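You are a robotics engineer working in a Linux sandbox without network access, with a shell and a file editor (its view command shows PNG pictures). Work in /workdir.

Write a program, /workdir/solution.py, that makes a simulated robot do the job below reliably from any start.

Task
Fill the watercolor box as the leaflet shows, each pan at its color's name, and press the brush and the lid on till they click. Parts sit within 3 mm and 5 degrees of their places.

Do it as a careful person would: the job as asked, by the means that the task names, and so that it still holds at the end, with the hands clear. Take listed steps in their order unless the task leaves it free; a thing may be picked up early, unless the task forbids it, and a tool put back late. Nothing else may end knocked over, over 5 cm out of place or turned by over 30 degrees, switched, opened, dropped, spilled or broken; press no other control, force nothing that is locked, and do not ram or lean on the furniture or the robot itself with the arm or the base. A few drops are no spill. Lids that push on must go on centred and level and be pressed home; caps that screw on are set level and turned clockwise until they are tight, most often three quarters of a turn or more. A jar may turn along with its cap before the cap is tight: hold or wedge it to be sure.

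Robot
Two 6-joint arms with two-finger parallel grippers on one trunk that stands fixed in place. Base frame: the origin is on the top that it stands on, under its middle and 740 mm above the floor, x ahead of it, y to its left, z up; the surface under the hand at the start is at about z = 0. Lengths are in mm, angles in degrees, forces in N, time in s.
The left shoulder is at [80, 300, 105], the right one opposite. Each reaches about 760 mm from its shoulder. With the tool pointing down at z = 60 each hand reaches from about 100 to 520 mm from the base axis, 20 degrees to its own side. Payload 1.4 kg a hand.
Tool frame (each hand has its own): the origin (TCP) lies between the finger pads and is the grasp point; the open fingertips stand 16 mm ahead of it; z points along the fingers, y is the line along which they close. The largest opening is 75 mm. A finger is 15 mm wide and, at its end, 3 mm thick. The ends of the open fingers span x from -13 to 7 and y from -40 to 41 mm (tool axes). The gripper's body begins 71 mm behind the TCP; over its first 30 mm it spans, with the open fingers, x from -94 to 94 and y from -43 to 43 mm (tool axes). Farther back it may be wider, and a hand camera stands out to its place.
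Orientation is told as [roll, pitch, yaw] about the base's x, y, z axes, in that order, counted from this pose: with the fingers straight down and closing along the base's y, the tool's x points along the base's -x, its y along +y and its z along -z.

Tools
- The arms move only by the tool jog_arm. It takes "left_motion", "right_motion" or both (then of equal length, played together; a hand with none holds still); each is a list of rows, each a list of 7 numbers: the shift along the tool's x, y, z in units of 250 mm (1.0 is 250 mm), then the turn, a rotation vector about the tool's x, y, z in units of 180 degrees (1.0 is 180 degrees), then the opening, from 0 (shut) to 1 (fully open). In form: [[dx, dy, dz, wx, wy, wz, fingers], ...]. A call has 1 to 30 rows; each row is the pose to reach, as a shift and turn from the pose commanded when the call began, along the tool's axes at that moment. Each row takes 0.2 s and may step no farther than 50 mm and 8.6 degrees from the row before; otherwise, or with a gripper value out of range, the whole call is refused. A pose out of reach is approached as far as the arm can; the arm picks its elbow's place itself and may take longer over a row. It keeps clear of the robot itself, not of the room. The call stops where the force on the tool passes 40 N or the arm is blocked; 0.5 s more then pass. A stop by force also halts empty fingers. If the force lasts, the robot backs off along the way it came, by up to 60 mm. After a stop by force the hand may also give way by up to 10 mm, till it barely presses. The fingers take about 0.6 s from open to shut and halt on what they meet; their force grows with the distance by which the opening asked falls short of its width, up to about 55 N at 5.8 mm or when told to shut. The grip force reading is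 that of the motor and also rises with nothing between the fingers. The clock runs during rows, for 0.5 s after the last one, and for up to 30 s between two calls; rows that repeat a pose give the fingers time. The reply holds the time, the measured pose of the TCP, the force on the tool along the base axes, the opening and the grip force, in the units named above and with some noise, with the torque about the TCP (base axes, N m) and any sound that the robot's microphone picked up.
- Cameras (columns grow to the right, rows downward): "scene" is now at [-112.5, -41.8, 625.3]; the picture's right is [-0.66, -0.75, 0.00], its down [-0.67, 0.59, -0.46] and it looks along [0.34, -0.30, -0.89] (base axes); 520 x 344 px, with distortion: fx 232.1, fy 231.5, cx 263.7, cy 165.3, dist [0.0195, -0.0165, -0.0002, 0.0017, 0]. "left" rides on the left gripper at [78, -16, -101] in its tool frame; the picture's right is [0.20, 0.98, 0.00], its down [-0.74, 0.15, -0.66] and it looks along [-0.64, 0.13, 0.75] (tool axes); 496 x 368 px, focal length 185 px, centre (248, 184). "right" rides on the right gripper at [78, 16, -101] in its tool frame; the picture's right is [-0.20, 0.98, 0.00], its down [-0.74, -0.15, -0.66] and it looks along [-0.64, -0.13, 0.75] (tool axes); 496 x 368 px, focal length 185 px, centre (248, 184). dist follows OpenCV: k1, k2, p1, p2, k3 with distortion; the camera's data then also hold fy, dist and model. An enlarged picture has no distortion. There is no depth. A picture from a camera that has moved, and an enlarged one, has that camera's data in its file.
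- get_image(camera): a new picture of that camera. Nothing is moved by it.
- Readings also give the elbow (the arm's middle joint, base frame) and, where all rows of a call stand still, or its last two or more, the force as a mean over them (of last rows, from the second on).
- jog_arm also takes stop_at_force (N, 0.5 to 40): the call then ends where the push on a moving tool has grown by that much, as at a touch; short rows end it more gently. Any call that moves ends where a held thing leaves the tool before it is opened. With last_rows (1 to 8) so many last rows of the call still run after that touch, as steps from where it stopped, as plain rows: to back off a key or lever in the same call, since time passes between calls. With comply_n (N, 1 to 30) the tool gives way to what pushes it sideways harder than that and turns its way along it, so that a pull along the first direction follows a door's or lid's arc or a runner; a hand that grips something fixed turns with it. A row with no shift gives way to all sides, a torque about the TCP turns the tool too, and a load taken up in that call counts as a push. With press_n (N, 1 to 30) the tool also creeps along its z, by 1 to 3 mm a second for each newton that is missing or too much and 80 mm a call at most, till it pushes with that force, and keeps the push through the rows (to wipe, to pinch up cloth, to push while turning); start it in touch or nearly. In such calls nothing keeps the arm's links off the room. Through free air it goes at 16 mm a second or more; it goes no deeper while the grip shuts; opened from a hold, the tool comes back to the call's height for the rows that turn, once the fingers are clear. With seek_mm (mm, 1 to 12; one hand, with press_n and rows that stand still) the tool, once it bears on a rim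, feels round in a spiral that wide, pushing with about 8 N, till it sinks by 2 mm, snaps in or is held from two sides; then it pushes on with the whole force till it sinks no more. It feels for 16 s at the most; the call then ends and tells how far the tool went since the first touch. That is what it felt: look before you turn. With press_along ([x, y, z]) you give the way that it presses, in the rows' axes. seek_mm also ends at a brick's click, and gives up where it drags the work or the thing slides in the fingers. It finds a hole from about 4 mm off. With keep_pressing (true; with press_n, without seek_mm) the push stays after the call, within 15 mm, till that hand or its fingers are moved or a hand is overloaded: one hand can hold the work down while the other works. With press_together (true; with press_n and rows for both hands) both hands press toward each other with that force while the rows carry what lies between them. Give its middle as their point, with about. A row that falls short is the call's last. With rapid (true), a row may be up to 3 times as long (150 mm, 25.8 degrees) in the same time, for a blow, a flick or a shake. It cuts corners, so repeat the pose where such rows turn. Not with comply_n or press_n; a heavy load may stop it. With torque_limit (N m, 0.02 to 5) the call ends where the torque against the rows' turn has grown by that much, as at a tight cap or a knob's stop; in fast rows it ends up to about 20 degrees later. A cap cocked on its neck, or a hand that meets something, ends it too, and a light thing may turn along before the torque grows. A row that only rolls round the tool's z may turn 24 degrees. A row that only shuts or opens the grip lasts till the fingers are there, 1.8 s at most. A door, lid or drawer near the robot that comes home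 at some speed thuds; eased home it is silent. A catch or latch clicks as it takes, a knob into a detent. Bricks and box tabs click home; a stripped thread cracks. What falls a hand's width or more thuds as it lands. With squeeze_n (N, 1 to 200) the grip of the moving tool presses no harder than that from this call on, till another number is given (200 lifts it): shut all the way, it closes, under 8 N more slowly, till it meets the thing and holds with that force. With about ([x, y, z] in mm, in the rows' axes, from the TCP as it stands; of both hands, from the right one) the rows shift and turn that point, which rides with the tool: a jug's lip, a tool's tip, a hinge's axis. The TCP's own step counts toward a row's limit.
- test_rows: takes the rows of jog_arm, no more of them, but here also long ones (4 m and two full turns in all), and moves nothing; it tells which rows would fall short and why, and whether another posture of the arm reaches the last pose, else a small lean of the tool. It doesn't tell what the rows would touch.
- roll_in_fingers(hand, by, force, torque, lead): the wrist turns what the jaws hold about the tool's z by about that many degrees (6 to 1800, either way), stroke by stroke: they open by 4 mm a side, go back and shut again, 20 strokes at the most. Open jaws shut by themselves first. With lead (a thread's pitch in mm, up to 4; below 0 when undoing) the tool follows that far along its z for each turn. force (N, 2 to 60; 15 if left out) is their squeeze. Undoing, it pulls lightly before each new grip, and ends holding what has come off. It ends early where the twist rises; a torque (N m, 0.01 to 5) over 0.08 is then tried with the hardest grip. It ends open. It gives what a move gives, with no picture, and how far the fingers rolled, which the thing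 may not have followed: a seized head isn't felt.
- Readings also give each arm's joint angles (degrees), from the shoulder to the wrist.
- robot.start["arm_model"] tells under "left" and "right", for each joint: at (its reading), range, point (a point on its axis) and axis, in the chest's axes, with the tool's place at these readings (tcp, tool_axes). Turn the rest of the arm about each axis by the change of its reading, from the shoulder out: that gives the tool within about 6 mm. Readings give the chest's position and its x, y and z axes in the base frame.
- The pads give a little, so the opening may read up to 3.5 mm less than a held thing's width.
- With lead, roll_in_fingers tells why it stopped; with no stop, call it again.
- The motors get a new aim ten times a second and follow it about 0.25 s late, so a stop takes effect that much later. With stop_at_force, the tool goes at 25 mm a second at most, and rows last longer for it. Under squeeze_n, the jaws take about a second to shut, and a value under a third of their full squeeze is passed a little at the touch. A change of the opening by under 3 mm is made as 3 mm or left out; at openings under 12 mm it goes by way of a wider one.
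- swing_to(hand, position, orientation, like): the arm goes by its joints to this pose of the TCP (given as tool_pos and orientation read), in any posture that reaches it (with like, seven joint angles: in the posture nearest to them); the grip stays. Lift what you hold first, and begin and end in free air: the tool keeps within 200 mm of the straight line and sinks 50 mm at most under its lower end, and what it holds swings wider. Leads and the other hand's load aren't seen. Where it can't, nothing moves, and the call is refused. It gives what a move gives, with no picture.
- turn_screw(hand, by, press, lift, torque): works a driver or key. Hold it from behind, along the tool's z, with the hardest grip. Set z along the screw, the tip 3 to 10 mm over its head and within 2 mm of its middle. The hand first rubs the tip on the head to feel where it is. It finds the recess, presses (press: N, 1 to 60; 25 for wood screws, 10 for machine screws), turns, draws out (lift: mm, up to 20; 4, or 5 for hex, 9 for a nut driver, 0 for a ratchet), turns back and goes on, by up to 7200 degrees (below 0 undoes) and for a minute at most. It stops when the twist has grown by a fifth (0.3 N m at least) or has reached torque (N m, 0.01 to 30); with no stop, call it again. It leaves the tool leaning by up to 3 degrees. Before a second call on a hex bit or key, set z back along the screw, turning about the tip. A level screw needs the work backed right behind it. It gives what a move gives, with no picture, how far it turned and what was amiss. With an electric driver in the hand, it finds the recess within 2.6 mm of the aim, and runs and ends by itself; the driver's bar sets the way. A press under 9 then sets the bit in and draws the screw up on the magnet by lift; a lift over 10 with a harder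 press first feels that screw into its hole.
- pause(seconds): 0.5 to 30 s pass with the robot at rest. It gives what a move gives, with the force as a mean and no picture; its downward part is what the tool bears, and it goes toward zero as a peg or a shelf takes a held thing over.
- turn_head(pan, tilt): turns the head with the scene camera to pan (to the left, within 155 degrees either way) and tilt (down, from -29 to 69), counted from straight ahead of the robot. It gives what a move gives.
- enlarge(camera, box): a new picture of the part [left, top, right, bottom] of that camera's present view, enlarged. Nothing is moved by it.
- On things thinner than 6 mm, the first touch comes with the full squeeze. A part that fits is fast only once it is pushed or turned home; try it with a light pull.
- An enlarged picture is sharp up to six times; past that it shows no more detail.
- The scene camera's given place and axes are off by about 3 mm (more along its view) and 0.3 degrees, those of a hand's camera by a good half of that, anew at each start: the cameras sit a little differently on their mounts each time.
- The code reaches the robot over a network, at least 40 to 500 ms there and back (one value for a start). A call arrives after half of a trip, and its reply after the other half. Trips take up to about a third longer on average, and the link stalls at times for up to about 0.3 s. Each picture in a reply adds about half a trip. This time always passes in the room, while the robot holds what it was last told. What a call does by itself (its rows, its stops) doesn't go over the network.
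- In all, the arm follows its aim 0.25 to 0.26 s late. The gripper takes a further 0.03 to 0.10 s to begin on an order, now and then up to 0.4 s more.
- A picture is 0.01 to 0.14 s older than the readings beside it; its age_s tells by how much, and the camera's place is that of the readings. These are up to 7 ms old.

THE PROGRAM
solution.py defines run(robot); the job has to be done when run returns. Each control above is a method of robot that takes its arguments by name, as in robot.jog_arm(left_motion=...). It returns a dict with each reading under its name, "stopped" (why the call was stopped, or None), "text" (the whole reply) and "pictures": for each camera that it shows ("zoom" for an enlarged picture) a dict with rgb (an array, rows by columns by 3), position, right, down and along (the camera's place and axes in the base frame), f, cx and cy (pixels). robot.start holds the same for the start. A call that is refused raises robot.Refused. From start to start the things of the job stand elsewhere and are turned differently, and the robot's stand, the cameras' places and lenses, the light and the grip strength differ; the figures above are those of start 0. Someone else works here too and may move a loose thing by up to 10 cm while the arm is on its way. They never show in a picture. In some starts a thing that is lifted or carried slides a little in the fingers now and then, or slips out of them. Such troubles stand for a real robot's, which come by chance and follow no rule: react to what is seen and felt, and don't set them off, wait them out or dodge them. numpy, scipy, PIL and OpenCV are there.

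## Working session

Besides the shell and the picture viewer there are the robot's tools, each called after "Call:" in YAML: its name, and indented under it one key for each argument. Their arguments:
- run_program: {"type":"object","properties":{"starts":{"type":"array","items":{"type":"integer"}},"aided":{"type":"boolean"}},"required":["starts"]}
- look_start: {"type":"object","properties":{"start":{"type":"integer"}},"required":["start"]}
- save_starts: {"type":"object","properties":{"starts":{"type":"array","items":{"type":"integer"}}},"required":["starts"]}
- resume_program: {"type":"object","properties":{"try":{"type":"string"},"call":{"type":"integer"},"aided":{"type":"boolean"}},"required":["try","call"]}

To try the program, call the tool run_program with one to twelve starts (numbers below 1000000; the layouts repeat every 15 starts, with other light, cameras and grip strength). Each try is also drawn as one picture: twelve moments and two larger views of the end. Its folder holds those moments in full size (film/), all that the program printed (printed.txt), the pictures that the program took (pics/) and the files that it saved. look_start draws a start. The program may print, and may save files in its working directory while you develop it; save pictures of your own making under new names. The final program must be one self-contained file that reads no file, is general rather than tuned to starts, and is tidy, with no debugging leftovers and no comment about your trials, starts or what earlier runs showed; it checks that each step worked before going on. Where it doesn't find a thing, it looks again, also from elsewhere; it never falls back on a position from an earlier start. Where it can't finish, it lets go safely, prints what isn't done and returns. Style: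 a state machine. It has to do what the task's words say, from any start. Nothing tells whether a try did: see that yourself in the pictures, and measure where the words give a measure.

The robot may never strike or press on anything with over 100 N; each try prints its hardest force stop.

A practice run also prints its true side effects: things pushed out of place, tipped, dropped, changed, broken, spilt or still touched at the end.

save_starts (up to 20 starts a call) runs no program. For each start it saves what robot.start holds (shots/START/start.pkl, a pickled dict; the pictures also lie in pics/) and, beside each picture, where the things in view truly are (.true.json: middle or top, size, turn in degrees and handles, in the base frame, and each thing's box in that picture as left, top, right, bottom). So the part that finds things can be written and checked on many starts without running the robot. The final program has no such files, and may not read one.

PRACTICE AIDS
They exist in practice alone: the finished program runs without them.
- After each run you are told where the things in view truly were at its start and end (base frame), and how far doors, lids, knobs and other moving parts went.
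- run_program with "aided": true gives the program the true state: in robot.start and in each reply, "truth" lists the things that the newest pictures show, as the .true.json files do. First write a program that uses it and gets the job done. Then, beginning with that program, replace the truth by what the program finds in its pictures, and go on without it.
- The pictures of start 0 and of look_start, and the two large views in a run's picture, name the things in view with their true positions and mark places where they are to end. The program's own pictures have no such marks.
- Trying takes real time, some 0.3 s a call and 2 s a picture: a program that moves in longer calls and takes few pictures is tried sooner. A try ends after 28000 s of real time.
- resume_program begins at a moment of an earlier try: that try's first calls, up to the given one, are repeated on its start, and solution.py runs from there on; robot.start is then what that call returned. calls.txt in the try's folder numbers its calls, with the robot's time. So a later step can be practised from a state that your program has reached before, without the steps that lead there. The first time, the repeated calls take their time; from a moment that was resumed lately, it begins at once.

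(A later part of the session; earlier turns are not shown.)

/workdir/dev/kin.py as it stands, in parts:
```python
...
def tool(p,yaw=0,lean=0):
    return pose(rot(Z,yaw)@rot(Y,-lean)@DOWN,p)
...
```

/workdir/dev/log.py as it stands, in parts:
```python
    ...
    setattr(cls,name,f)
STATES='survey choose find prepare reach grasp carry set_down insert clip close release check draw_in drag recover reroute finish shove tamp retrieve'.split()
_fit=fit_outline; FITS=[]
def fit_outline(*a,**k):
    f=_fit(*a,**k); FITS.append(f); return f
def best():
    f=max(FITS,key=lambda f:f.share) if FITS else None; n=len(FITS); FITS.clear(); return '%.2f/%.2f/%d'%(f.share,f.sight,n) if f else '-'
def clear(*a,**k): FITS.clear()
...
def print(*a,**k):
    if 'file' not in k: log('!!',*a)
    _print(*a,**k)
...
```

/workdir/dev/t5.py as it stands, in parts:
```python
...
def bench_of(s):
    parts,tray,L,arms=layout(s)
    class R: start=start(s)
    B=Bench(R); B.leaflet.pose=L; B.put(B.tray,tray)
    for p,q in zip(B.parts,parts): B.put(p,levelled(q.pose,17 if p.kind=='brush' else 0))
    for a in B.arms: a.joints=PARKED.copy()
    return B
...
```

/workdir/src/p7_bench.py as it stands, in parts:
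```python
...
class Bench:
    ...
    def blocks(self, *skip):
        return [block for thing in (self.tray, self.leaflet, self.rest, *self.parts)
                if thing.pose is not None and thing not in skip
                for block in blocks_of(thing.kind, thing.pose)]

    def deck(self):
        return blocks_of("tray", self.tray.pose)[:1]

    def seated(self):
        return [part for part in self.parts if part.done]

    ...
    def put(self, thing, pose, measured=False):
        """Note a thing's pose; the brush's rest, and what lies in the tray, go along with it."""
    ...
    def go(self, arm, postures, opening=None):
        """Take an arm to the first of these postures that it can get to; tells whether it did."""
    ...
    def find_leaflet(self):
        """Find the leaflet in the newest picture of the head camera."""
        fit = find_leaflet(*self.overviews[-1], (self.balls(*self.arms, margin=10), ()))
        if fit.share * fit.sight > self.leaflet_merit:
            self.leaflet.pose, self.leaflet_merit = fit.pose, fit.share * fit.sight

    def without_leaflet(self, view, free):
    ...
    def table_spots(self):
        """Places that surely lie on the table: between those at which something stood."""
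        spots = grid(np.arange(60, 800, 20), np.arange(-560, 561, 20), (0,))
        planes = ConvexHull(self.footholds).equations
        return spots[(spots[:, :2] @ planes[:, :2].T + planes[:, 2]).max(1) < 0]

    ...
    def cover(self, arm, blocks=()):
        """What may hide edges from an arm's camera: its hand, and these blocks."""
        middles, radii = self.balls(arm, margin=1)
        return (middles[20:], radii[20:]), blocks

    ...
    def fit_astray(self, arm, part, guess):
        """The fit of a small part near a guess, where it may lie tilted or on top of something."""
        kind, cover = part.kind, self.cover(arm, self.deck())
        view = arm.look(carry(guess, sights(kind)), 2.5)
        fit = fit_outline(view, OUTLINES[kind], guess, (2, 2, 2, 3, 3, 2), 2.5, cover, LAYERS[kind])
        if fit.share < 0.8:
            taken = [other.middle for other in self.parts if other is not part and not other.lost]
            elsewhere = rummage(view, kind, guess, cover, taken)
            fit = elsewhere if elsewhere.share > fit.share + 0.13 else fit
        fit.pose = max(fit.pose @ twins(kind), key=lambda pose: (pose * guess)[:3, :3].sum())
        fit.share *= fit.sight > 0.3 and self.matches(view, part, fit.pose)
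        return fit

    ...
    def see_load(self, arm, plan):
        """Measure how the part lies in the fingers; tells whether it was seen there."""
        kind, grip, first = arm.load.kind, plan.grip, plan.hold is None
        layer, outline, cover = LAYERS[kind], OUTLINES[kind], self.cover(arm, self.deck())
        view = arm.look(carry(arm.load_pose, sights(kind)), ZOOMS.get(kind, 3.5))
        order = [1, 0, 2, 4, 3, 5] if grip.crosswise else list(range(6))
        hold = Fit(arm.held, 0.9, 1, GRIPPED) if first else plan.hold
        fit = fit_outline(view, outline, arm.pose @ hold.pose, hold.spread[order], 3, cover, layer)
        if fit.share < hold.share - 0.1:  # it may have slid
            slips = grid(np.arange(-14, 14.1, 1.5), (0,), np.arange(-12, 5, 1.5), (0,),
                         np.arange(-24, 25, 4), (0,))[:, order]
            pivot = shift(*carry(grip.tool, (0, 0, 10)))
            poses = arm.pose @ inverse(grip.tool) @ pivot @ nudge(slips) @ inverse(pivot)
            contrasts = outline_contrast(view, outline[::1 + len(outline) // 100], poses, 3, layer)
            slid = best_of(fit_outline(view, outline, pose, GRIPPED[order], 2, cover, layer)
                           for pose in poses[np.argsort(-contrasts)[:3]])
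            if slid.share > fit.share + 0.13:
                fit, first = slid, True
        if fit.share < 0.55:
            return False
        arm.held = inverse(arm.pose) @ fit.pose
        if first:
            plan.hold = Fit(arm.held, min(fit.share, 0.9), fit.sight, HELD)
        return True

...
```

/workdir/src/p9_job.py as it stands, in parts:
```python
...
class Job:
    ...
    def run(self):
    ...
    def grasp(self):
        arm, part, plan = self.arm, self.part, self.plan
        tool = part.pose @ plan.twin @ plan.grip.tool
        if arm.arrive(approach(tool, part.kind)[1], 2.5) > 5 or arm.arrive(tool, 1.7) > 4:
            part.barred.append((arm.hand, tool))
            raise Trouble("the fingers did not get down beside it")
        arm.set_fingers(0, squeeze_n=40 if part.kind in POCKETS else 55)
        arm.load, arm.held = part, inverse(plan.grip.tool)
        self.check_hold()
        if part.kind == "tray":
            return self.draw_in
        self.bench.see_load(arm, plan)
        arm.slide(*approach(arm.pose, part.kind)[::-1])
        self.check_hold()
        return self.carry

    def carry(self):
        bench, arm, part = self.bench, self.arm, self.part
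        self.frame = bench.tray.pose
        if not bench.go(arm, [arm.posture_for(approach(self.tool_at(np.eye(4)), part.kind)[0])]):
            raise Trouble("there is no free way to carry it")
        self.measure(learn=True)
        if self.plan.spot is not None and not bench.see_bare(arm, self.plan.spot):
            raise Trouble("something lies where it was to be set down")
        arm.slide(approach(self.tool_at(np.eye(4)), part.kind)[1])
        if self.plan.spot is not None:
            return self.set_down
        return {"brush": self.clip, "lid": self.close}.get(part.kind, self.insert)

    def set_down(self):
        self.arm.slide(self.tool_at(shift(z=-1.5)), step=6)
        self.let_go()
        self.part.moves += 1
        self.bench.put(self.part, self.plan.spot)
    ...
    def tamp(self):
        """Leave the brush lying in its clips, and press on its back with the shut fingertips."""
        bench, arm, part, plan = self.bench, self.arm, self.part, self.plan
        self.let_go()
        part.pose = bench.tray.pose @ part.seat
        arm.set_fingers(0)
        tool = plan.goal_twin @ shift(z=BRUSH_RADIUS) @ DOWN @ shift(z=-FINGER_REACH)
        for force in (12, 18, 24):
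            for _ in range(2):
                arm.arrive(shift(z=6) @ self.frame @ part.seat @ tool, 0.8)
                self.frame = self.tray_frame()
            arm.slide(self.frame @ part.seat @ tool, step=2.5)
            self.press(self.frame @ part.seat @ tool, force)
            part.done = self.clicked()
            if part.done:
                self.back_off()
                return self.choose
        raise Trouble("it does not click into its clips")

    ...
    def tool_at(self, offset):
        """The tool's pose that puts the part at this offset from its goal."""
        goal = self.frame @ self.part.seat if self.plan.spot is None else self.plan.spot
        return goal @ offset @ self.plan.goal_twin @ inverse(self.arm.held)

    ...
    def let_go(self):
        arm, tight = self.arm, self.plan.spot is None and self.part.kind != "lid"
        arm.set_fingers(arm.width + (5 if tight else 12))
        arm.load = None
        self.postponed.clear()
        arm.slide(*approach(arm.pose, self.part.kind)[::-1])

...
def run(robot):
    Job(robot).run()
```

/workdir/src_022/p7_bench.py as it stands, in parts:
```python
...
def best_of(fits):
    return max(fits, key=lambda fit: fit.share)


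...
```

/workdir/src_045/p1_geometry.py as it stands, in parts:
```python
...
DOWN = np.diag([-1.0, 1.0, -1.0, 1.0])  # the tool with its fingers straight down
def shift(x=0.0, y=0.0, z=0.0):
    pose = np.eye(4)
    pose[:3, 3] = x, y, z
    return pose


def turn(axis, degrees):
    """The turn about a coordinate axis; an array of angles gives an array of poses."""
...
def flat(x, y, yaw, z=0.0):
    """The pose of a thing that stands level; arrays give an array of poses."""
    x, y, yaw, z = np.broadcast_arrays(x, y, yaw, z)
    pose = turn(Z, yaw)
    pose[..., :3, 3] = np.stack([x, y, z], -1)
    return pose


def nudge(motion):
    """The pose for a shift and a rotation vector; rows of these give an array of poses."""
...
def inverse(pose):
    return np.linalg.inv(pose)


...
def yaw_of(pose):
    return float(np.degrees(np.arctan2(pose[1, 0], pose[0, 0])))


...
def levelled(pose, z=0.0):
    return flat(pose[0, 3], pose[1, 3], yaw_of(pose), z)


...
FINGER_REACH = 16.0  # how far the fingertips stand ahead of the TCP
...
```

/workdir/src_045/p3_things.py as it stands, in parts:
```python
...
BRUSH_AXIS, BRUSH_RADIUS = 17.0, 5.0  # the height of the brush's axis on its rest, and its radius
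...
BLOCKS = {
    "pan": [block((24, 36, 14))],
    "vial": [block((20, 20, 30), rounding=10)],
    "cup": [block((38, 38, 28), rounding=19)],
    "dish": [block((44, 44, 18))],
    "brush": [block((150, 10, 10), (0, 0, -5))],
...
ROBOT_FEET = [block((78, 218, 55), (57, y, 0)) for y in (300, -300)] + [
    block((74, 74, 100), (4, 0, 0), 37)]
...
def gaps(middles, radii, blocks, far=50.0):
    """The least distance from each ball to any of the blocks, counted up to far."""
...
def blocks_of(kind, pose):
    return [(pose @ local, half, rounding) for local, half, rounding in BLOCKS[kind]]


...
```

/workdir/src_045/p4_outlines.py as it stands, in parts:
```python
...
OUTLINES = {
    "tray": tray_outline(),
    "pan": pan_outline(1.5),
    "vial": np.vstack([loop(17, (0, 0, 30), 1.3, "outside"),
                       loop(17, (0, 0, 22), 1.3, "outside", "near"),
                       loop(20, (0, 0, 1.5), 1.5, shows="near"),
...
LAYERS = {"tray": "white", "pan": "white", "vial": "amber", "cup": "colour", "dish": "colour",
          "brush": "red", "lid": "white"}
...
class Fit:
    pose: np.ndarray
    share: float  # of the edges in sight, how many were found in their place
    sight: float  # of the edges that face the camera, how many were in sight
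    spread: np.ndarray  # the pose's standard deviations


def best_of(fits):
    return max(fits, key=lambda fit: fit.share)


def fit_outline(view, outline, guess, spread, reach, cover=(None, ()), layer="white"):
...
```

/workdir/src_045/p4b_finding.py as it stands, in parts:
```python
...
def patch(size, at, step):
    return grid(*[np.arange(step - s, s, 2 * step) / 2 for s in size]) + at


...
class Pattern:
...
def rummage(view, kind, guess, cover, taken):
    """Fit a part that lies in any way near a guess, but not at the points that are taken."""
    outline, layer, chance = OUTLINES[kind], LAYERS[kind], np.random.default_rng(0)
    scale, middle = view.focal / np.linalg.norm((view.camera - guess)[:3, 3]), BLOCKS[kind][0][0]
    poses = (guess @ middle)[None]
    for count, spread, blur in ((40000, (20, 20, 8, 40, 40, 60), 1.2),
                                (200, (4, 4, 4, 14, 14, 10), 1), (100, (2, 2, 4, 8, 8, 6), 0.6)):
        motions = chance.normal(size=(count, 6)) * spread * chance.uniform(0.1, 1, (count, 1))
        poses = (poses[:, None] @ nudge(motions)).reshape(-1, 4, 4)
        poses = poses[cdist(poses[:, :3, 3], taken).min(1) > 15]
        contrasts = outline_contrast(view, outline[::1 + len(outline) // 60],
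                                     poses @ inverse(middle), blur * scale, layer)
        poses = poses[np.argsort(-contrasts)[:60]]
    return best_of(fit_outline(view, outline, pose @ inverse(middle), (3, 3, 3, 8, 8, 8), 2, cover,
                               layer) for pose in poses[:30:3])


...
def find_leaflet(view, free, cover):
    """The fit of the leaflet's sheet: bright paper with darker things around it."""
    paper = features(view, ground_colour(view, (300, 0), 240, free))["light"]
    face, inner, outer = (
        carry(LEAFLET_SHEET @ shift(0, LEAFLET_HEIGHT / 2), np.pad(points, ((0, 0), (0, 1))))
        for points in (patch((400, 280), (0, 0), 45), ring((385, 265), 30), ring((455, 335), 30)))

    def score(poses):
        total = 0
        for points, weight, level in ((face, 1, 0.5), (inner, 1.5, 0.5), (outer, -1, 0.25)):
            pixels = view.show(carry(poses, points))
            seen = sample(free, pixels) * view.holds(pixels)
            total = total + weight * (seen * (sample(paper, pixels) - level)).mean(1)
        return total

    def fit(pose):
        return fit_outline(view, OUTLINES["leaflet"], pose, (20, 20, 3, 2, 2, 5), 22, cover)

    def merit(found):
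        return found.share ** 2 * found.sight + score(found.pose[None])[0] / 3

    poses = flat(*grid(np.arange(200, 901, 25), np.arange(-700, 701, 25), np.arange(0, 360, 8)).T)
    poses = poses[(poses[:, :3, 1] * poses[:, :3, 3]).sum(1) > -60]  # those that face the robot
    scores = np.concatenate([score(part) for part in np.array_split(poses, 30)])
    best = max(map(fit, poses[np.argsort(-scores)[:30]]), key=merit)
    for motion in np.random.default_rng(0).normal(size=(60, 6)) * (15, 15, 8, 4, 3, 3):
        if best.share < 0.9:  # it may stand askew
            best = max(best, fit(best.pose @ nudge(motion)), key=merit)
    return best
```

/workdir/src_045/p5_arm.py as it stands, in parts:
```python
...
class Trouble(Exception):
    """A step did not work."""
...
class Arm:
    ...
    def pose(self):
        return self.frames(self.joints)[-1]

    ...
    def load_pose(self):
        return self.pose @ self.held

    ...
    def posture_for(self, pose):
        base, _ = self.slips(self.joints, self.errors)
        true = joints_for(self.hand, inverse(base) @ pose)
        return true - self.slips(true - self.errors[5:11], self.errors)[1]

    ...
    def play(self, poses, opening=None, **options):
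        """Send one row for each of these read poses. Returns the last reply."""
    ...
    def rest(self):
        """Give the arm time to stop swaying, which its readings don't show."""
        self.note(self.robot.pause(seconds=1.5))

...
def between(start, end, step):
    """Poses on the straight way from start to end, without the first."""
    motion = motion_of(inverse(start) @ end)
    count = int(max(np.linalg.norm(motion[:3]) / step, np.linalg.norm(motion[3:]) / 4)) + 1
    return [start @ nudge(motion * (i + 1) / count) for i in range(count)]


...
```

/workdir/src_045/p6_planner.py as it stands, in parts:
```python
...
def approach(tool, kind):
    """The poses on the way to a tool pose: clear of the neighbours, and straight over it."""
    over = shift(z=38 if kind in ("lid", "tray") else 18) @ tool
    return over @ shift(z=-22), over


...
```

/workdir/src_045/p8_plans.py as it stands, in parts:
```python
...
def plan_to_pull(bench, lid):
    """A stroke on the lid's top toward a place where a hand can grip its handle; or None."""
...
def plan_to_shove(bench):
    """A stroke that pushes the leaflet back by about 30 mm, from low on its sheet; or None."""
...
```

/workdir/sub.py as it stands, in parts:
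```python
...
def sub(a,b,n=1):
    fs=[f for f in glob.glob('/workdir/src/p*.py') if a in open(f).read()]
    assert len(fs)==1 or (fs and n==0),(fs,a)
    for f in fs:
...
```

View /workdir/pics/a.png

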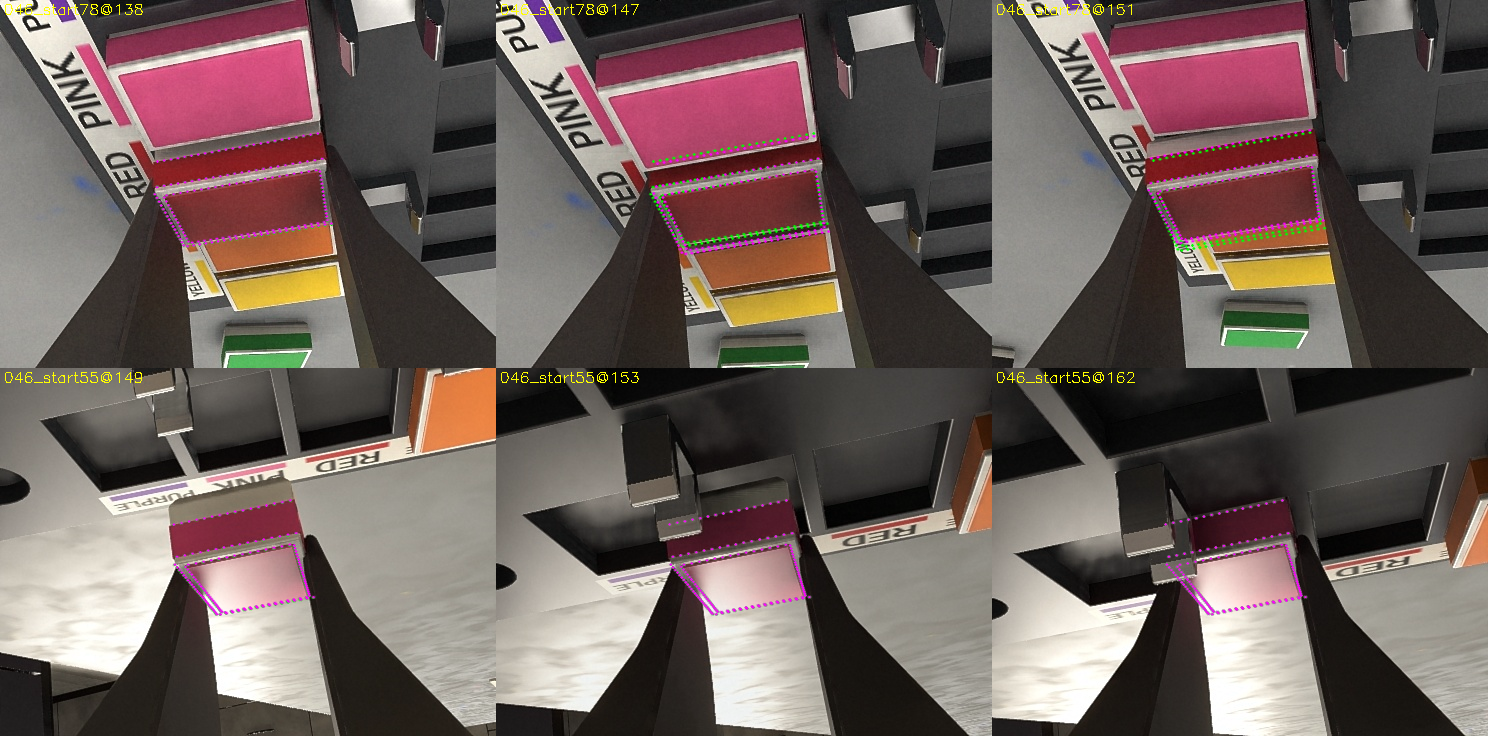

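```bash
cd /workdir; PYTHONPATH=. python3 - <<'EOF'
from sub import sub
sub('''    def seated(self):
''','''    def box(self):
        """The blocks of the tray and of the parts that are in it."""
        return [block for thing in (self.tray, *self.seated())
                for block in blocks_of(thing.kind, thing.pose)]

    def seated(self):
''')
sub('''kind, cover = part.kind, self.cover(arm, self.deck())''','''kind, cover = part.kind, self.cover(arm, self.box())''')
sub('''layer, outline, cover = LAYERS[kind], OUTLINES[kind], self.cover(arm, self.deck())''','''layer, outline, cover = LAYERS[kind], OUTLINES[kind], self.cover(arm, self.box())''')
sub('''            fit = elsewhere if elsewhere.share > fit.share + 0.13 else fit
''','''            fit = elsewhere if elsewhere.merit > fit.merit + 0.12 else fit
''')
sub('''    spread: np.ndarray  # the pose's standard deviations

''','''    spread: np.ndarray  # the pose's standard deviations

    @property
    def merit(self):
        return self.share * self.sight

''')
sub('''    return best_of(fit_outline(view, outline, pose @ inverse(middle), (3, 3, 3, 8, 8, 8), 2, cover,
                               layer) for pose in poses[:30:3])
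''','''    return max((fit_outline(view, outline, pose @ inverse(middle), (3, 3, 3, 8, 8, 8), 2, cover,
                            layer) for pose in poses[:30:3]), key=lambda fit: fit.merit)
''')
sub('''        if fit.share * fit.sight > self.leaflet_merit:
            self.leaflet.pose, self.leaflet_merit = fit.pose, fit.share * fit.sight
''','''        if fit.merit > self.leaflet_merit:
            self.leaflet.pose, self.leaflet_merit = fit.pose, fit.merit
''')
sub('''    def merit(found):
        return found.share ** 2 * found.sight + score(found.pose[None])[0] / 3
''','''    def worth(found):
        return found.share * found.merit + score(found.pose[None])[0] / 3
''')
sub('''poses[np.argsort(-scores)[:30]]), key=merit)''','''poses[np.argsort(-scores)[:30]]), key=worth)''')
sub('''fit(best.pose @ nudge(motion)), key=merit)''','''fit(best.pose @ nudge(motion)), key=worth)''')
sub('''        tool = plan.goal_twin @ shift(z=BRUSH_RADIUS) @ DOWN @ shift(z=-FINGER_REACH)
''','''        tool = plan.goal_twin @ plan.grip.tool
        tool[:3, 3] = (0, 0, BRUSH_RADIUS + 5.5 * abs(tool[2, 0])) - FINGER_REACH * tool[:3, 2]
''')
sub('''                return self.carry
        return None

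    def finish(self):
        """Let go of anything that is still held, get the hands clear and tell what is not done."""
        arm = self.arm
        try:
            if arm is not None and arm.load is not None:
                down = shift(z=-arm.load_pose[2, 3]) @ arm.read_pose
                arm.play(between(arm.read_pose, down, 5), stop_at_force=15)
                self.let_go()
''','''                return self.carry
        return self.put_back

    def put_back(self):
        """Lower the held part where it was taken, or else where it is, and let go at the touch."""
        arm, part, plan = self.arm, self.part, self.plan
        taken = part.pose @ plan.twin @ plan.grip.tool
        self.bench.go(arm, [arm.posture_for(shift(z=50) @ taken)])
        down = shift(z=min(taken[2, 3] - arm.pose[2, 3], 0)) @ arm.read_pose
        arm.play(between(arm.read_pose, down, 5), stop_at_force=15)
        self.let_go()
        return self.choose

    def finish(self):
        """Put back anything that is still held, get the hands clear and tell what is not done."""
        try:
            if self.arm is not None and self.arm.load is not None:
                self.put_back()
''')
EOF
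grep -n "def deck" -A3 src/p7_bench.py; grep -n "deck()" src/*.py; sed -i 's/finish shove tamp retrieve/finish shove tamp retrieve put_back/' dev/log.py; cat src/p6_planner.py
```

```text
33:    def deck(self):
34-        return blocks_of("tray", self.tray.pose)[:1]
35-
36-    def box(self):
src/p7_bench.py:322:        return (thing.kind != "pan" or gaps(pose[:3, 3], 0, self.deck()) < 10
src/p9_job.py:326:            part.pose = shift(z=DECK * (gaps(fallen[:3, 3], 0, bench.deck()) < 1)) @ fallen
# ---------------------------------------------------------------------------------------------
# Room to move
# ---------------------------------------------------------------------------------------------

TUCKED = np.array([0.0, -25.0, 110.0, 84.0, 0.0, 0.0])  # the hand high and near the arm's base
PARKED = np.array([0.0, -40.0, 90.0, 84.0, 0.0, 0.0])  # folded up over the base
JOINT_WEIGHTS = np.array([1.0, 1.0, 0.9, 0.55, 0.4, 0.25])  # how far each joint moves the hand


@dataclass
class Room:
    """What one arm has to keep clear of, besides the table and itself."""
    arm: Arm
    blocks: list
    balls: tuple

    def gaps_at(self, postures, tool_balls):
        """The room that each posture leaves to things, and to the robot's own body.

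        Both are below zero where it is out of reach. Bulky parts count as larger than they are.
        """
        postures = np.asarray(postures)
        left = np.full((2,) + postures.shape[:-1], -100.0)
        reached = joint_room(postures) > -4
        if reached.any():
            # The robot keeps clear of itself by its readings.
            middles, radii = body_balls(joint_frames(self.arm.hand, postures[reached]), tool_balls)
            hand = slice(-len(tool_balls), None)
            own = np.linalg.norm(middles[:, hand, None] - middles[:, None, :8], axis=-1)
            own = (own - radii[:8]).min(2) - radii[hand] + 3
            feet = gaps(middles[:, 8:], radii[8:], ROBOT_FEET)
            frames = self.arm.frames(postures[reached])
            wrist = np.hypot(*(frames[4] - frames[0])[:, :2, 3].T) - 30
            middles, radii = body_balls(frames, tool_balls)[0][:, 2:], radii[2:]
            bulky = radii > 9
            things = np.minimum(gaps(middles, radii, self.blocks), middles[..., 2] - radii)
            others = cdist(middles[:, bulky].reshape(-1, 3), self.balls[0]) - self.balls[1]
            others = others.min(1).reshape(len(middles), -1) - radii[bulky] - 10
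            left[0, reached] = np.min([(things - 6 * bulky).min(1), others.min(1), wrist], 0)
            left[1, reached] = np.minimum(own.min(1), feet.min(1))
        return left

    def left_at(self, postures, tool_balls):
        return self.gaps_at(postures, tool_balls).min(0)

    def cost_of(self, tools, tool_balls, margin):
        """The cost of taking the tool through poses, which lie along the array's first axis."""
        postures = self.arm.posture_for(tools)
        postures[:, joint_room(postures).min(0) <= 2.5] = np.nan
        things, body = self.gaps_at(postures, tool_balls).min(1)
        cost = (strain(postures).max(0) + np.maximum(4 + margin - things, 0) / 2
                + np.maximum(16 - body, 0) / 1.5 + np.maximum(8 - body, 0) * 4)
        return np.where((things > margin) & (body > 0), cost, np.inf)

    def stopovers(self, start, goal):
        """Postures that a way from start to goal may lead through."""
        arm, chance = self.arm, np.random.default_rng(0)
        postures = []
        for end in (start, goal):
            pose, tucked = arm.frames(end)[-1], np.r_[end[0], TUCKED[1:5], end[5]]
            postures += [arm.posture_for(shift(z=height) @ pose) for height in (25, 50, 90)]
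            postures += [arm.posture_for(pose @ shift(z=-40))]
            postures += [end + (tucked - end) * share for share in (0.3, 0.6, 1)]
            for size in np.linspace(3, 25, 40):
                postures.append(end + (tucked - end) * chance.uniform(0, size / 30)
                                + chance.normal(size=6) * size * JOINT_WEIGHTS ** -0.5)
        for share, tuck in chance.uniform(size=(40, 2)):
            middle = start + (goal - start) * share
            middle[1:5] += (TUCKED[1:5] - middle[1:5]) * tuck
            postures.append(middle + chance.normal(size=6) * 5)
        return [posture for posture in postures if joint_room(posture) > 2]

    def route(self, goal, tool_balls, margin):
        """The postures of a short free way from where the arm is to the goal, or None.

        Toward its ends the way may get as tight as these are.
        """
        ends = np.array([np.clip(self.arm.joints, JOINT_LOW, JOINT_HIGH), goal])
        at_ends = self.left_at(ends, tool_balls)
        if at_ends[1] < 0:
            return None

        def free(postures):
            away = cdist(postures * JOINT_WEIGHTS, ends * JOINT_WEIGHTS)
            needed = np.minimum((at_ends - 1.5 + away * margin / 25).min(1), margin)
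            return self.left_at(postures, tool_balls) > needed

        nodes = np.array(self.stopovers(*ends))
        nodes = np.vstack([ends, nodes[free(nodes)]])
        lengths = cdist(nodes * JOINT_WEIGHTS, nodes * JOINT_WEIGHTS) + 5
        checked = np.zeros(lengths.shape, bool)
        for _ in range(600):
            before, way = dijkstra(lengths, indices=1, return_predecessors=True)[1], [0]
            while way[-1] > -1:
                way.append(before[way[-1]])
            legs = list(zip(way, way[1:-1]))
            if not legs:
                break
            for a, b in legs:
                if not checked[a, b]:
                    checked[a, b] = checked[b, a] = True
                    if not free(np.linspace(nodes[a], nodes[b], int(lengths[a, b] / 1.3))).all():
                        lengths[a, b] = lengths[b, a] = 0
                        break
            else:
                return spaced(self.arm.hand, nodes[way[:-1]])
        return None


def approach(tool, kind):
    """The poses on the way to a tool pose: clear of the neighbours, and straight over it."""
    over = shift(z=38 if kind in ("lid", "tray") else 18) @ tool
    return over @ shift(z=-22), over


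def load_balls(kind, held):
    """Balls that cover a thing whose pose in the tool's frame is held."""
    pose, half, _ = BLOCKS[kind][0]
    axes = [np.linspace(4 - h, h - 4, 2 + int(h / 12)) for h in half]
    middles = carry(held @ pose, grid(*axes))
    return np.c_[middles, np.full(len(middles), 4.0)]


def strain(postures):
    """A cost for postures near a joint's limit or with the arm stretched."""
    return ((np.maximum(12 - joint_room(postures), 0) / 6) ** 2 + abs(postures[..., 4]) / 30
            + (np.maximum(55 - postures[..., 2], 0) / 14) ** 2)


def nearness(arm, tools, barred, span):
    """A cost for tool poses within about span (mm, or degrees) of those that failed before."""
    return sum(10 * np.exp(-(((tools - tool) * (50, 50, 50, 1) / span) ** 2).sum((-2, -1)))
               for hand, tool in barred if hand == arm.hand)


def tools_for(kind, pose, turns):
    """The tool's pose for each grip and each turn of a thing at this pose."""
    return pose @ turns(kind) @ np.array([grip.tool for grip in grips(kind)])[:, None]


def grip_costs(room, kind, pose, slack, margin, barred=(), turns=twins):
    """For each grip and each turn of a thing at this pose: the cost of getting the hand there."""
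    options, tools = grips(kind), tools_for(kind, pose, turns)
    costs = np.zeros(tools.shape[:2])
    for width in {grip.width for grip in options}:
        chosen = [grip.width == width for grip in options]
        costs[chosen] = room.cost_of(np.stack([tools[chosen], *approach(tools[chosen], kind)]),
                                     hand_balls(room.arm.hand, width + slack), margin)
    return costs + nearness(room.arm, tools, barred, 25) + 10 * (turns(kind)[:, 2, 3] != 0)


def vantages(room, point, distance, rolls=(0, 40, -40, 80, -80)):
    """Postures from which the hand's camera sees a point, the easiest first."""
    arm = room.arm
    outward = np.degrees(np.arctan2(*(point[:2] - arm_base(arm.hand)[:2, 3])[::-1]))
    options = grid(rolls, (0, 15, 30, 45, 60), distance * np.array([1, 1.3, 1.7, 2.2]))
    tools = np.array([flat(*point[:2], outward, point[2]) @ turn(Y, -lean) @ turn(Z, roll) @ DOWN
                      @ shift(-30, 0, -far) for roll, lean, far in options])
    postures = arm.posture_for(tools)
    free = (room.left_at(postures, hand_balls(arm.hand, OPENING)) > 25) & (joint_room(postures) > 3)
    costs = (strain(postures) + abs(options[:, 0] - rolls[0]) / 40 + options[:, 1] / 15
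             + 3 * options[:, 2] / distance)
    return [postures[i] for i in np.argsort(costs) if free[i]]


def corner_first(kind, heading, rise=3.5, back=2.2, dip=2.4, push=4.0):
    """The poses, in its seat's frame, that take a part into its pocket though it is a bit off.

    The part dips one corner into the pocket, is pushed against the walls there and comes level.
    """
    half, rounding = BLOCKS[kind][0][1:]
    way = np.array([np.cos(np.radians(heading)), np.sin(np.radians(heading)), 0])
    if rounding:
        corner, slopes = shift(*way * rounding), way * rise / (rounding + 7)
    else:
        way = np.sign(way)
        corner, slopes = shift(*way * half), way * rise / half / 2
    axis, depth = np.degrees(np.cross((0, 0, 1), slopes)), DECK - FLOOR
    # At each stage: the share of the tilt, the shift toward the corner, the height, the rows.
    stages = [(1, -back, depth + 2.5, 1), (1, -back, depth - dip, 2), (1, -back, depth - dip, 1),
              (1, push, depth - dip, 4), (0, push, 0.5, 4), (0, 0, -2, 3)]
    steps = [np.array(stages[0][:3])]
    for *stage, rows in stages[1:]:
        steps += list(np.linspace(steps[-1], stage, rows + 1)[1:])
    return np.array([shift(*(way * along)[:2], height) @ corner @ nudge([0, 0, 0, *axis * tilt])
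                     @ inverse(corner) for tilt, along, height in steps])
```

```bash
cd /workdir; sed -i 's/arm.play(between(arm.read_pose, down, 5), stop_at_force=15)/arm.play(between(arm.read_pose, down, 5), stop_at_force=25)/' src/p9_job.py; cd dev; ls; cat t9.py; head -30 t5.py; nproc; free -g | head -2
```

```text
V0.pkl
ba0.py
ba1.py
ba2.py
collect.py
colours.pkl
e1.py
err1.pkl
err1.py
err2.py
err3.py
exp1.py
f1.txt
f2.txt
faults.py
feas.py
kin.py
leaflets.pkl
lib.py
lint.py
log.py
map.py
mk.py
paints.pkl
selfc.pkl
st1.py
t.py
t2.py
t3.py
t4.py
t4.txt
t5.py
t6.py
t7.py
t8.py
t9.py
until.py
util.py
v.py
v1.py
v2.py
v3.py
v4.py
v5.py
v6.py
v7.py
v8.py
v9.py
vial_items.pkl
views0.pkl
views1.pkl
views2.pkl
x0.py
x1.py
x10.py
x11.py
x12.py
x13.py
x14.py
x2.py
x3.py
x4.py
x5.py
x6.py
x7.py
x9.py
from t5 import *
for s in range(15):
    B=bench_of(s); out=[]; t0=time.time()
    if s==5: B.put(next(p for p in B.parts if p.name=='purple'),flat(109,385,10))
    B.overviews=[]
    import types
    B.bare_spots=lambda r:B.table_spots()[gaps(B.table_spots()+(0,0,2),r,B.blocks()+ROBOT_FEET)>0]
    for p in B.parts:
        pl=plan_to_seat(B,p,None)
        out.append(p.name[:3]+(':X' if pl is None else f':{pl.arm.hand[0]}{pl.cost:.0f}/{180-tilt_of(pl.grip.tool):.0f}'+('T' if pl.twin[2,3] else '')+('S' if pl.spot is not None else '')))
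        if s==5 and p.name=='purple': print(pl.grip,pl.twin)
        p.done=True; p.pose=B.tray.pose@p.seat
    print(s,*out,f'{time.time()-t0:.0f}s')
from feas import *
def bench_of(s):
    parts,tray,L,arms=layout(s)
    class R: start=start(s)
    B=Bench(R); B.leaflet.pose=L; B.put(B.tray,tray)
    for p,q in zip(B.parts,parts): B.put(p,levelled(q.pose,17 if p.kind=='brush' else 0))
    for a in B.arms: a.joints=PARKED.copy()
    return B
if __name__=='__main__':
  for s in (1,2,4,6,7,10):
    B=bench_of(s); lid=B.parts[-1]
    for p in B.parts[:-1]: p.done=True
    B.put(B.tray,B.tray.pose); t0=time.time()
    p=plan_to_draw_in(B,None)
    print(s,'tray',B.tray.pose[:2,3],round(yaw_of(B.tray.pose)),p and (p.arm.hand,round(p.cost,1),p.spot[:2,3],round(180-tilt_of(p.grip.tool))),'%.0fs'%(time.time()-t0))
    if p: B.put(B.tray,p.spot)
    for k in range(7):
        t0=time.time(); t=plan_to_pull(B,lid)
        if not t: print('   none','%.0fs'%(time.time()-t0)); break
        print('   lid',lid.pose[:2,3],'way',t.way,f'{t.arm.hand} c{t.cost:.1f} at {carry(inverse(lid.pose)@t.tool,(0,0,16))} lean {180-tilt_of(t.tool):.0f} q {t.arm.posture_for(t.tool).round()}','%.0fs'%(time.time()-t0))
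        t.rows(); c=shift(*t.tool[:2,3])
        B.put(lid,shift(*t.way*.9)@c@turn(Z,0)@inverse(c)@lid.pose)
        c={}
        for a in B.arms:
            room=B.room(a,lid); c[a.hand]=best_plan(a,'lid',grip_costs(room,'lid',lid.pose,12,1),grip_costs(room,'lid',B.tray.pose@lid.seat,4,.3))
        if min(p.cost for p in c.values())<np.inf: print('   ok',lid.pose[:2,3],{h:(round(p.cost,1),round(180-tilt_of(p.grip.tool))) for h,p in c.items()}); break
2
               total        used        free      shared  buff/cache   available
Mem:               3           0           3           0           0           3
```

```bash
cd /workdir/dev; sed -n 1,30p feas.py; cat > t10.py <<'EOF'
from t5 import *
def synth(seed):
    rng=np.random.default_rng(seed); s=seed%15; B=bench_of(s); end=s in(1,2,4,6,7,10)
    if s==5: B.put(part(B,'purple'),flat(109,385,10))
    move=flat(rng.uniform(-25,25),rng.uniform(-120,120) if end else rng.uniform(-330,30) if s==5 else rng.uniform(-30,350),rng.uniform(-5,5))
    B.footholds=B.footholds[:3]; B.leaflet.pose=move@B.leaflet.pose
    things=[B.tray,B.parts[-1],B.parts[-2],*B.parts[:-2]]; old={t:move@t.pose for t in things}
    for t in things: t.pose=None
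    B.rest.pose=None
    for t in things:
        for k in range(500):
            r=15+k/4; yaw=rng.uniform(0,360) if t.kind not in('tray','brush') else rng.choice([0,180])+rng.normal()*(30 if end else 8)
            pose=shift(*rng.normal(size=2)*r)@old[t]@turn(Z,yaw)
            half=BLOCKS[t.kind][0][1]; pts=carry(levelled(pose),np.pad(patch(2*half[:2]+8,(0,0),8),((0,0),(0,1))))+(0,0,2)
            if pts[:,0].min()>20 and np.hypot(*pose[:2,3])<np.hypot(*old[t][:2,3])+25 and gaps(pts,0,B.blocks()+ROBOT_FEET).min()>14: break
        B.put(t,pose)
    B.bare_spots=lambda r:B.table_spots()[gaps(B.table_spots()+(0,0,2),r,B.blocks()+ROBOT_FEET)>0]
    for a in B.arms:
        a.taught=True; a.looks=5
        def follow(way,opening=None,a=a): a.joints=way[-1]; a.width=opening or a.width
        a.follow=follow
    return B
class Dry(Job):
    def __init__(s,B):
        s.bench=B; B.robot=type('R',(),dict(Refused=KeyError,catches=9)); s.part=s.plan=s.arm=s.frame=None; s.strokes=0; s.shoved=False; s.postponed=set(); s.out=[]
    def survey(s): return s.choose
    def reach(s):
        B,arm,p,pl=s.bench,s.arm,s.part,s.plan; tool=p.pose@pl.twin@pl.grip.tool; look=approach(tool,p.kind)[0]
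        tag=f'{p.name[:3]}:{arm.hand[0]}{pl.cost:.0f}'+'T'*bool(pl.twin[2,3])+'S'*(pl.spot is not None)
        if not B.go(arm,[arm.posture_for(look)],pl.grip.width+14): p.barred.append((arm.hand,tool)); s.out.append(tag+'!go'); raise Trouble('no way')
        if p.kind!='tray':
            arm.load,arm.held,arm.width=p,inverse(pl.grip.tool),pl.grip.width-1; s.frame=B.tray.pose
            ok=B.go(arm,[arm.posture_for(approach(s.tool_at(np.eye(4)),p.kind)[0])]); arm.load=None
            if not ok: s.out.append(tag+'!carry'); raise Trouble('no carry')
        else: arm.joints=arm.posture_for(approach(pl.spot@pl.goal_twin@pl.grip.tool,'tray')[0])
        s.out.append(tag); s.postponed.clear()
        if pl.spot is None: p.done=True; p.pose=B.tray.pose@p.seat
        else: p.moves+=1; B.put(p,pl.spot)
        return s.choose
    def drag(s):
        t=plan_to_pull(s.bench,s.part); s.strokes+=1; s.out.append(f'drag{t.cost:.0f}'); s.part.barred.append((t.arm.hand,t.tool))
        s.bench.put(s.part,shift(*t.way*.9)@s.part.pose); return s.choose
    def shove(s):
        s.shoved=True; t=plan_to_shove(s.bench); s.out.append('shove'+'X'*(t is None))
        if t: s.bench.leaflet.pose=shift(*t.way/2)@levelled(s.bench.leaflet.pose); s.postponed.clear()
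        return s.choose
    def back_off(s): pass
    def finish(s): s.left=[(p.name,p.pose[:2,3].round().tolist()) for p in s.bench.parts if not p.done]
if __name__=='__main__':
  for seed in range(int(sys.argv[1]),int(sys.argv[2])):
    t0=time.time(); B=synth(seed); T=B.tray.pose; Ld=B.parts[-1].pose; J=Dry(B); J.run()
    print(seed,'L%d'%(seed%15),'OK' if not J.left else f'FAIL {J.left}',T[:2,3].round(),round(yaw_of(T)),Ld[:2,3].round(),*J.out,f'{time.time()-t0:.0f}s',flush=True)
EOF
export OMP_NUM_THREADS=1 OPENBLAS_NUM_THREADS=1; timeout 250 python3 t10.py 0 3
```

```text
from lib import *
LF=pickle.load(open('leaflets.pkl','rb'))
def layout(s):
    th=truth(s); parts=job_parts()
    for p in parts:
        p.pose=tpose(th,p.name)
    by={p.name:p for p in parts}
    if s==5: by['purple'].pose=flat(109,385,20)
    if s==10: by['brush'].pose=flat(495,129,5,17)
    L=LF[s]; L=L[0] if isinstance(L,tuple) else L
    if np.shape(L)!=(4,4): L=flat(*L[:3])
    return parts,tpose(th,'tray'),L,fake_arms(s)
def room_of(arm,arms,parts,tray,L,skip=None):
    B=blocks_of('tray',tray)+blocks_of('leaflet',L)
    for p in parts:
        if p.pose is not None and p is not skip: B+=blocks_of(p.kind,p.pose)
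    o=[a for a in arms.values() if a is not arm][0].balls()
    return Room(arm,B,(np.vstack([o[0],POLE_BALLS[:,:3]]),np.r_[o[1],POLE_BALLS[:,3]]))
if __name__=='__main__':
  for s in range(15):
    parts,tray,L,arms=layout(s); out=[]
    for a in arms.values():
        t0=time.time(); r=room_of(a,arms,parts,tray,L); b=hand_balls(a.hand,75)
        w=r.route(PARKED,b,30); out.append(f'{r.left_at([a.joints,PARKED],b).round()} {None if w is None else len(w)} {time.time()-t0:.1f}s'); a.joints=PARKED
    t0=time.time()
    for p in parts:
        if p.pose is None: out.append(p.name+'?'); continue
        c={}
        for a in arms.values():
            r=room_of(a,arms,parts,tray,L,p); A=grip_costs(r,p.kind,p.pose,12,1).min(1); B=grip_costs(r,p.kind,tray@p.seat,4,.3).min(1); G=np.array([g.cost for g in grips(p.kind)])
0 L0 OK [ 280. -239.] -99 [ 148. -650.] ora:r5 pin:r2 yel:r3 red:r1 pur:r2 tea:r1 bro:r1 blu:r3 gre:r1 bla:r2 via:r1 dis:r4 cup:r0 bru:r1 lid:r1 17s
1 L1 OK [548. 214.] -171 [726. 464.] pin:l20 yel:l30 red:l16 pur:l8 bro:l11 tra:l41S tea:l7 blu:l16S blu:l12 gre:l4 tra:l29S ora:l8S ora:l3 bla:l51TS bla:l2 via:l3 dis:l3 cup:l0 tra:l24S bru:l1 drag3 drag1 lid:l14 61s
2 L2 OK [ 497. -158.] -52 [ 794. -134.] tra:r39S ora:r1 pin:r1 yel:r1 red:r1 pur:r2 tea:r2 bro:r1 blu:r3 gre:r1 bla:r2 via:r2 dis:r6 cup:r4 tra:r25S bru:r6 drag6 drag1 lid:r5 40s
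```

```bash
cd /workdir; ls; ls dev; wc -l src/*.py; ls runs | tail -5
```

```text
dev
e1.py
mont.py
pics
runs
shots
solution.py
src
src_019
src_022
src_036
src_037
src_040
src_045
start0
sub.py
V0.pkl
ba0.py
ba1.py
ba2.py
collect.py
colours.pkl
e1.py
err1.pkl
err1.py
err2.py
err3.py
exp1.py
f1.txt
f2.txt
faults.py
feas.py
kin.py
leaflets.pkl
lib.py
lint.py
log.py
map.py
mk.py
paints.pkl
selfc.pkl
st1.py
t.py
t10.py
t2.py
t3.py
t4.py
t4.txt
t5.py
t6.py
t7.py
t8.py
t9.py
until.py
util.py
v.py
v1.py
v2.py
v3.py
v4.py
v5.py
v6.py
v7.py
v8.py
v9.py
vial_items.pkl
views0.pkl
views1.pkl
views2.pkl
x0.py
x1.py
x10.py
x11.py
x12.py
x13.py
x14.py
x2.py
x3.py
x4.py
x5.py
x6.py
x7.py
x9.py
   195 src/p1_geometry.py
   115 src/p2_pictures.py
   169 src/p3_things.py
   265 src/p4_outlines.py
   206 src/p4b_finding.py
   224 src/p5_arm.py
   186 src/p6_planner.py
   391 src/p7_bench.py
   182 src/p8_plans.py
   468 src/p9_job.py
  2401 total
046_start66
046_start67
046_start70
046_start78
046_start80
```

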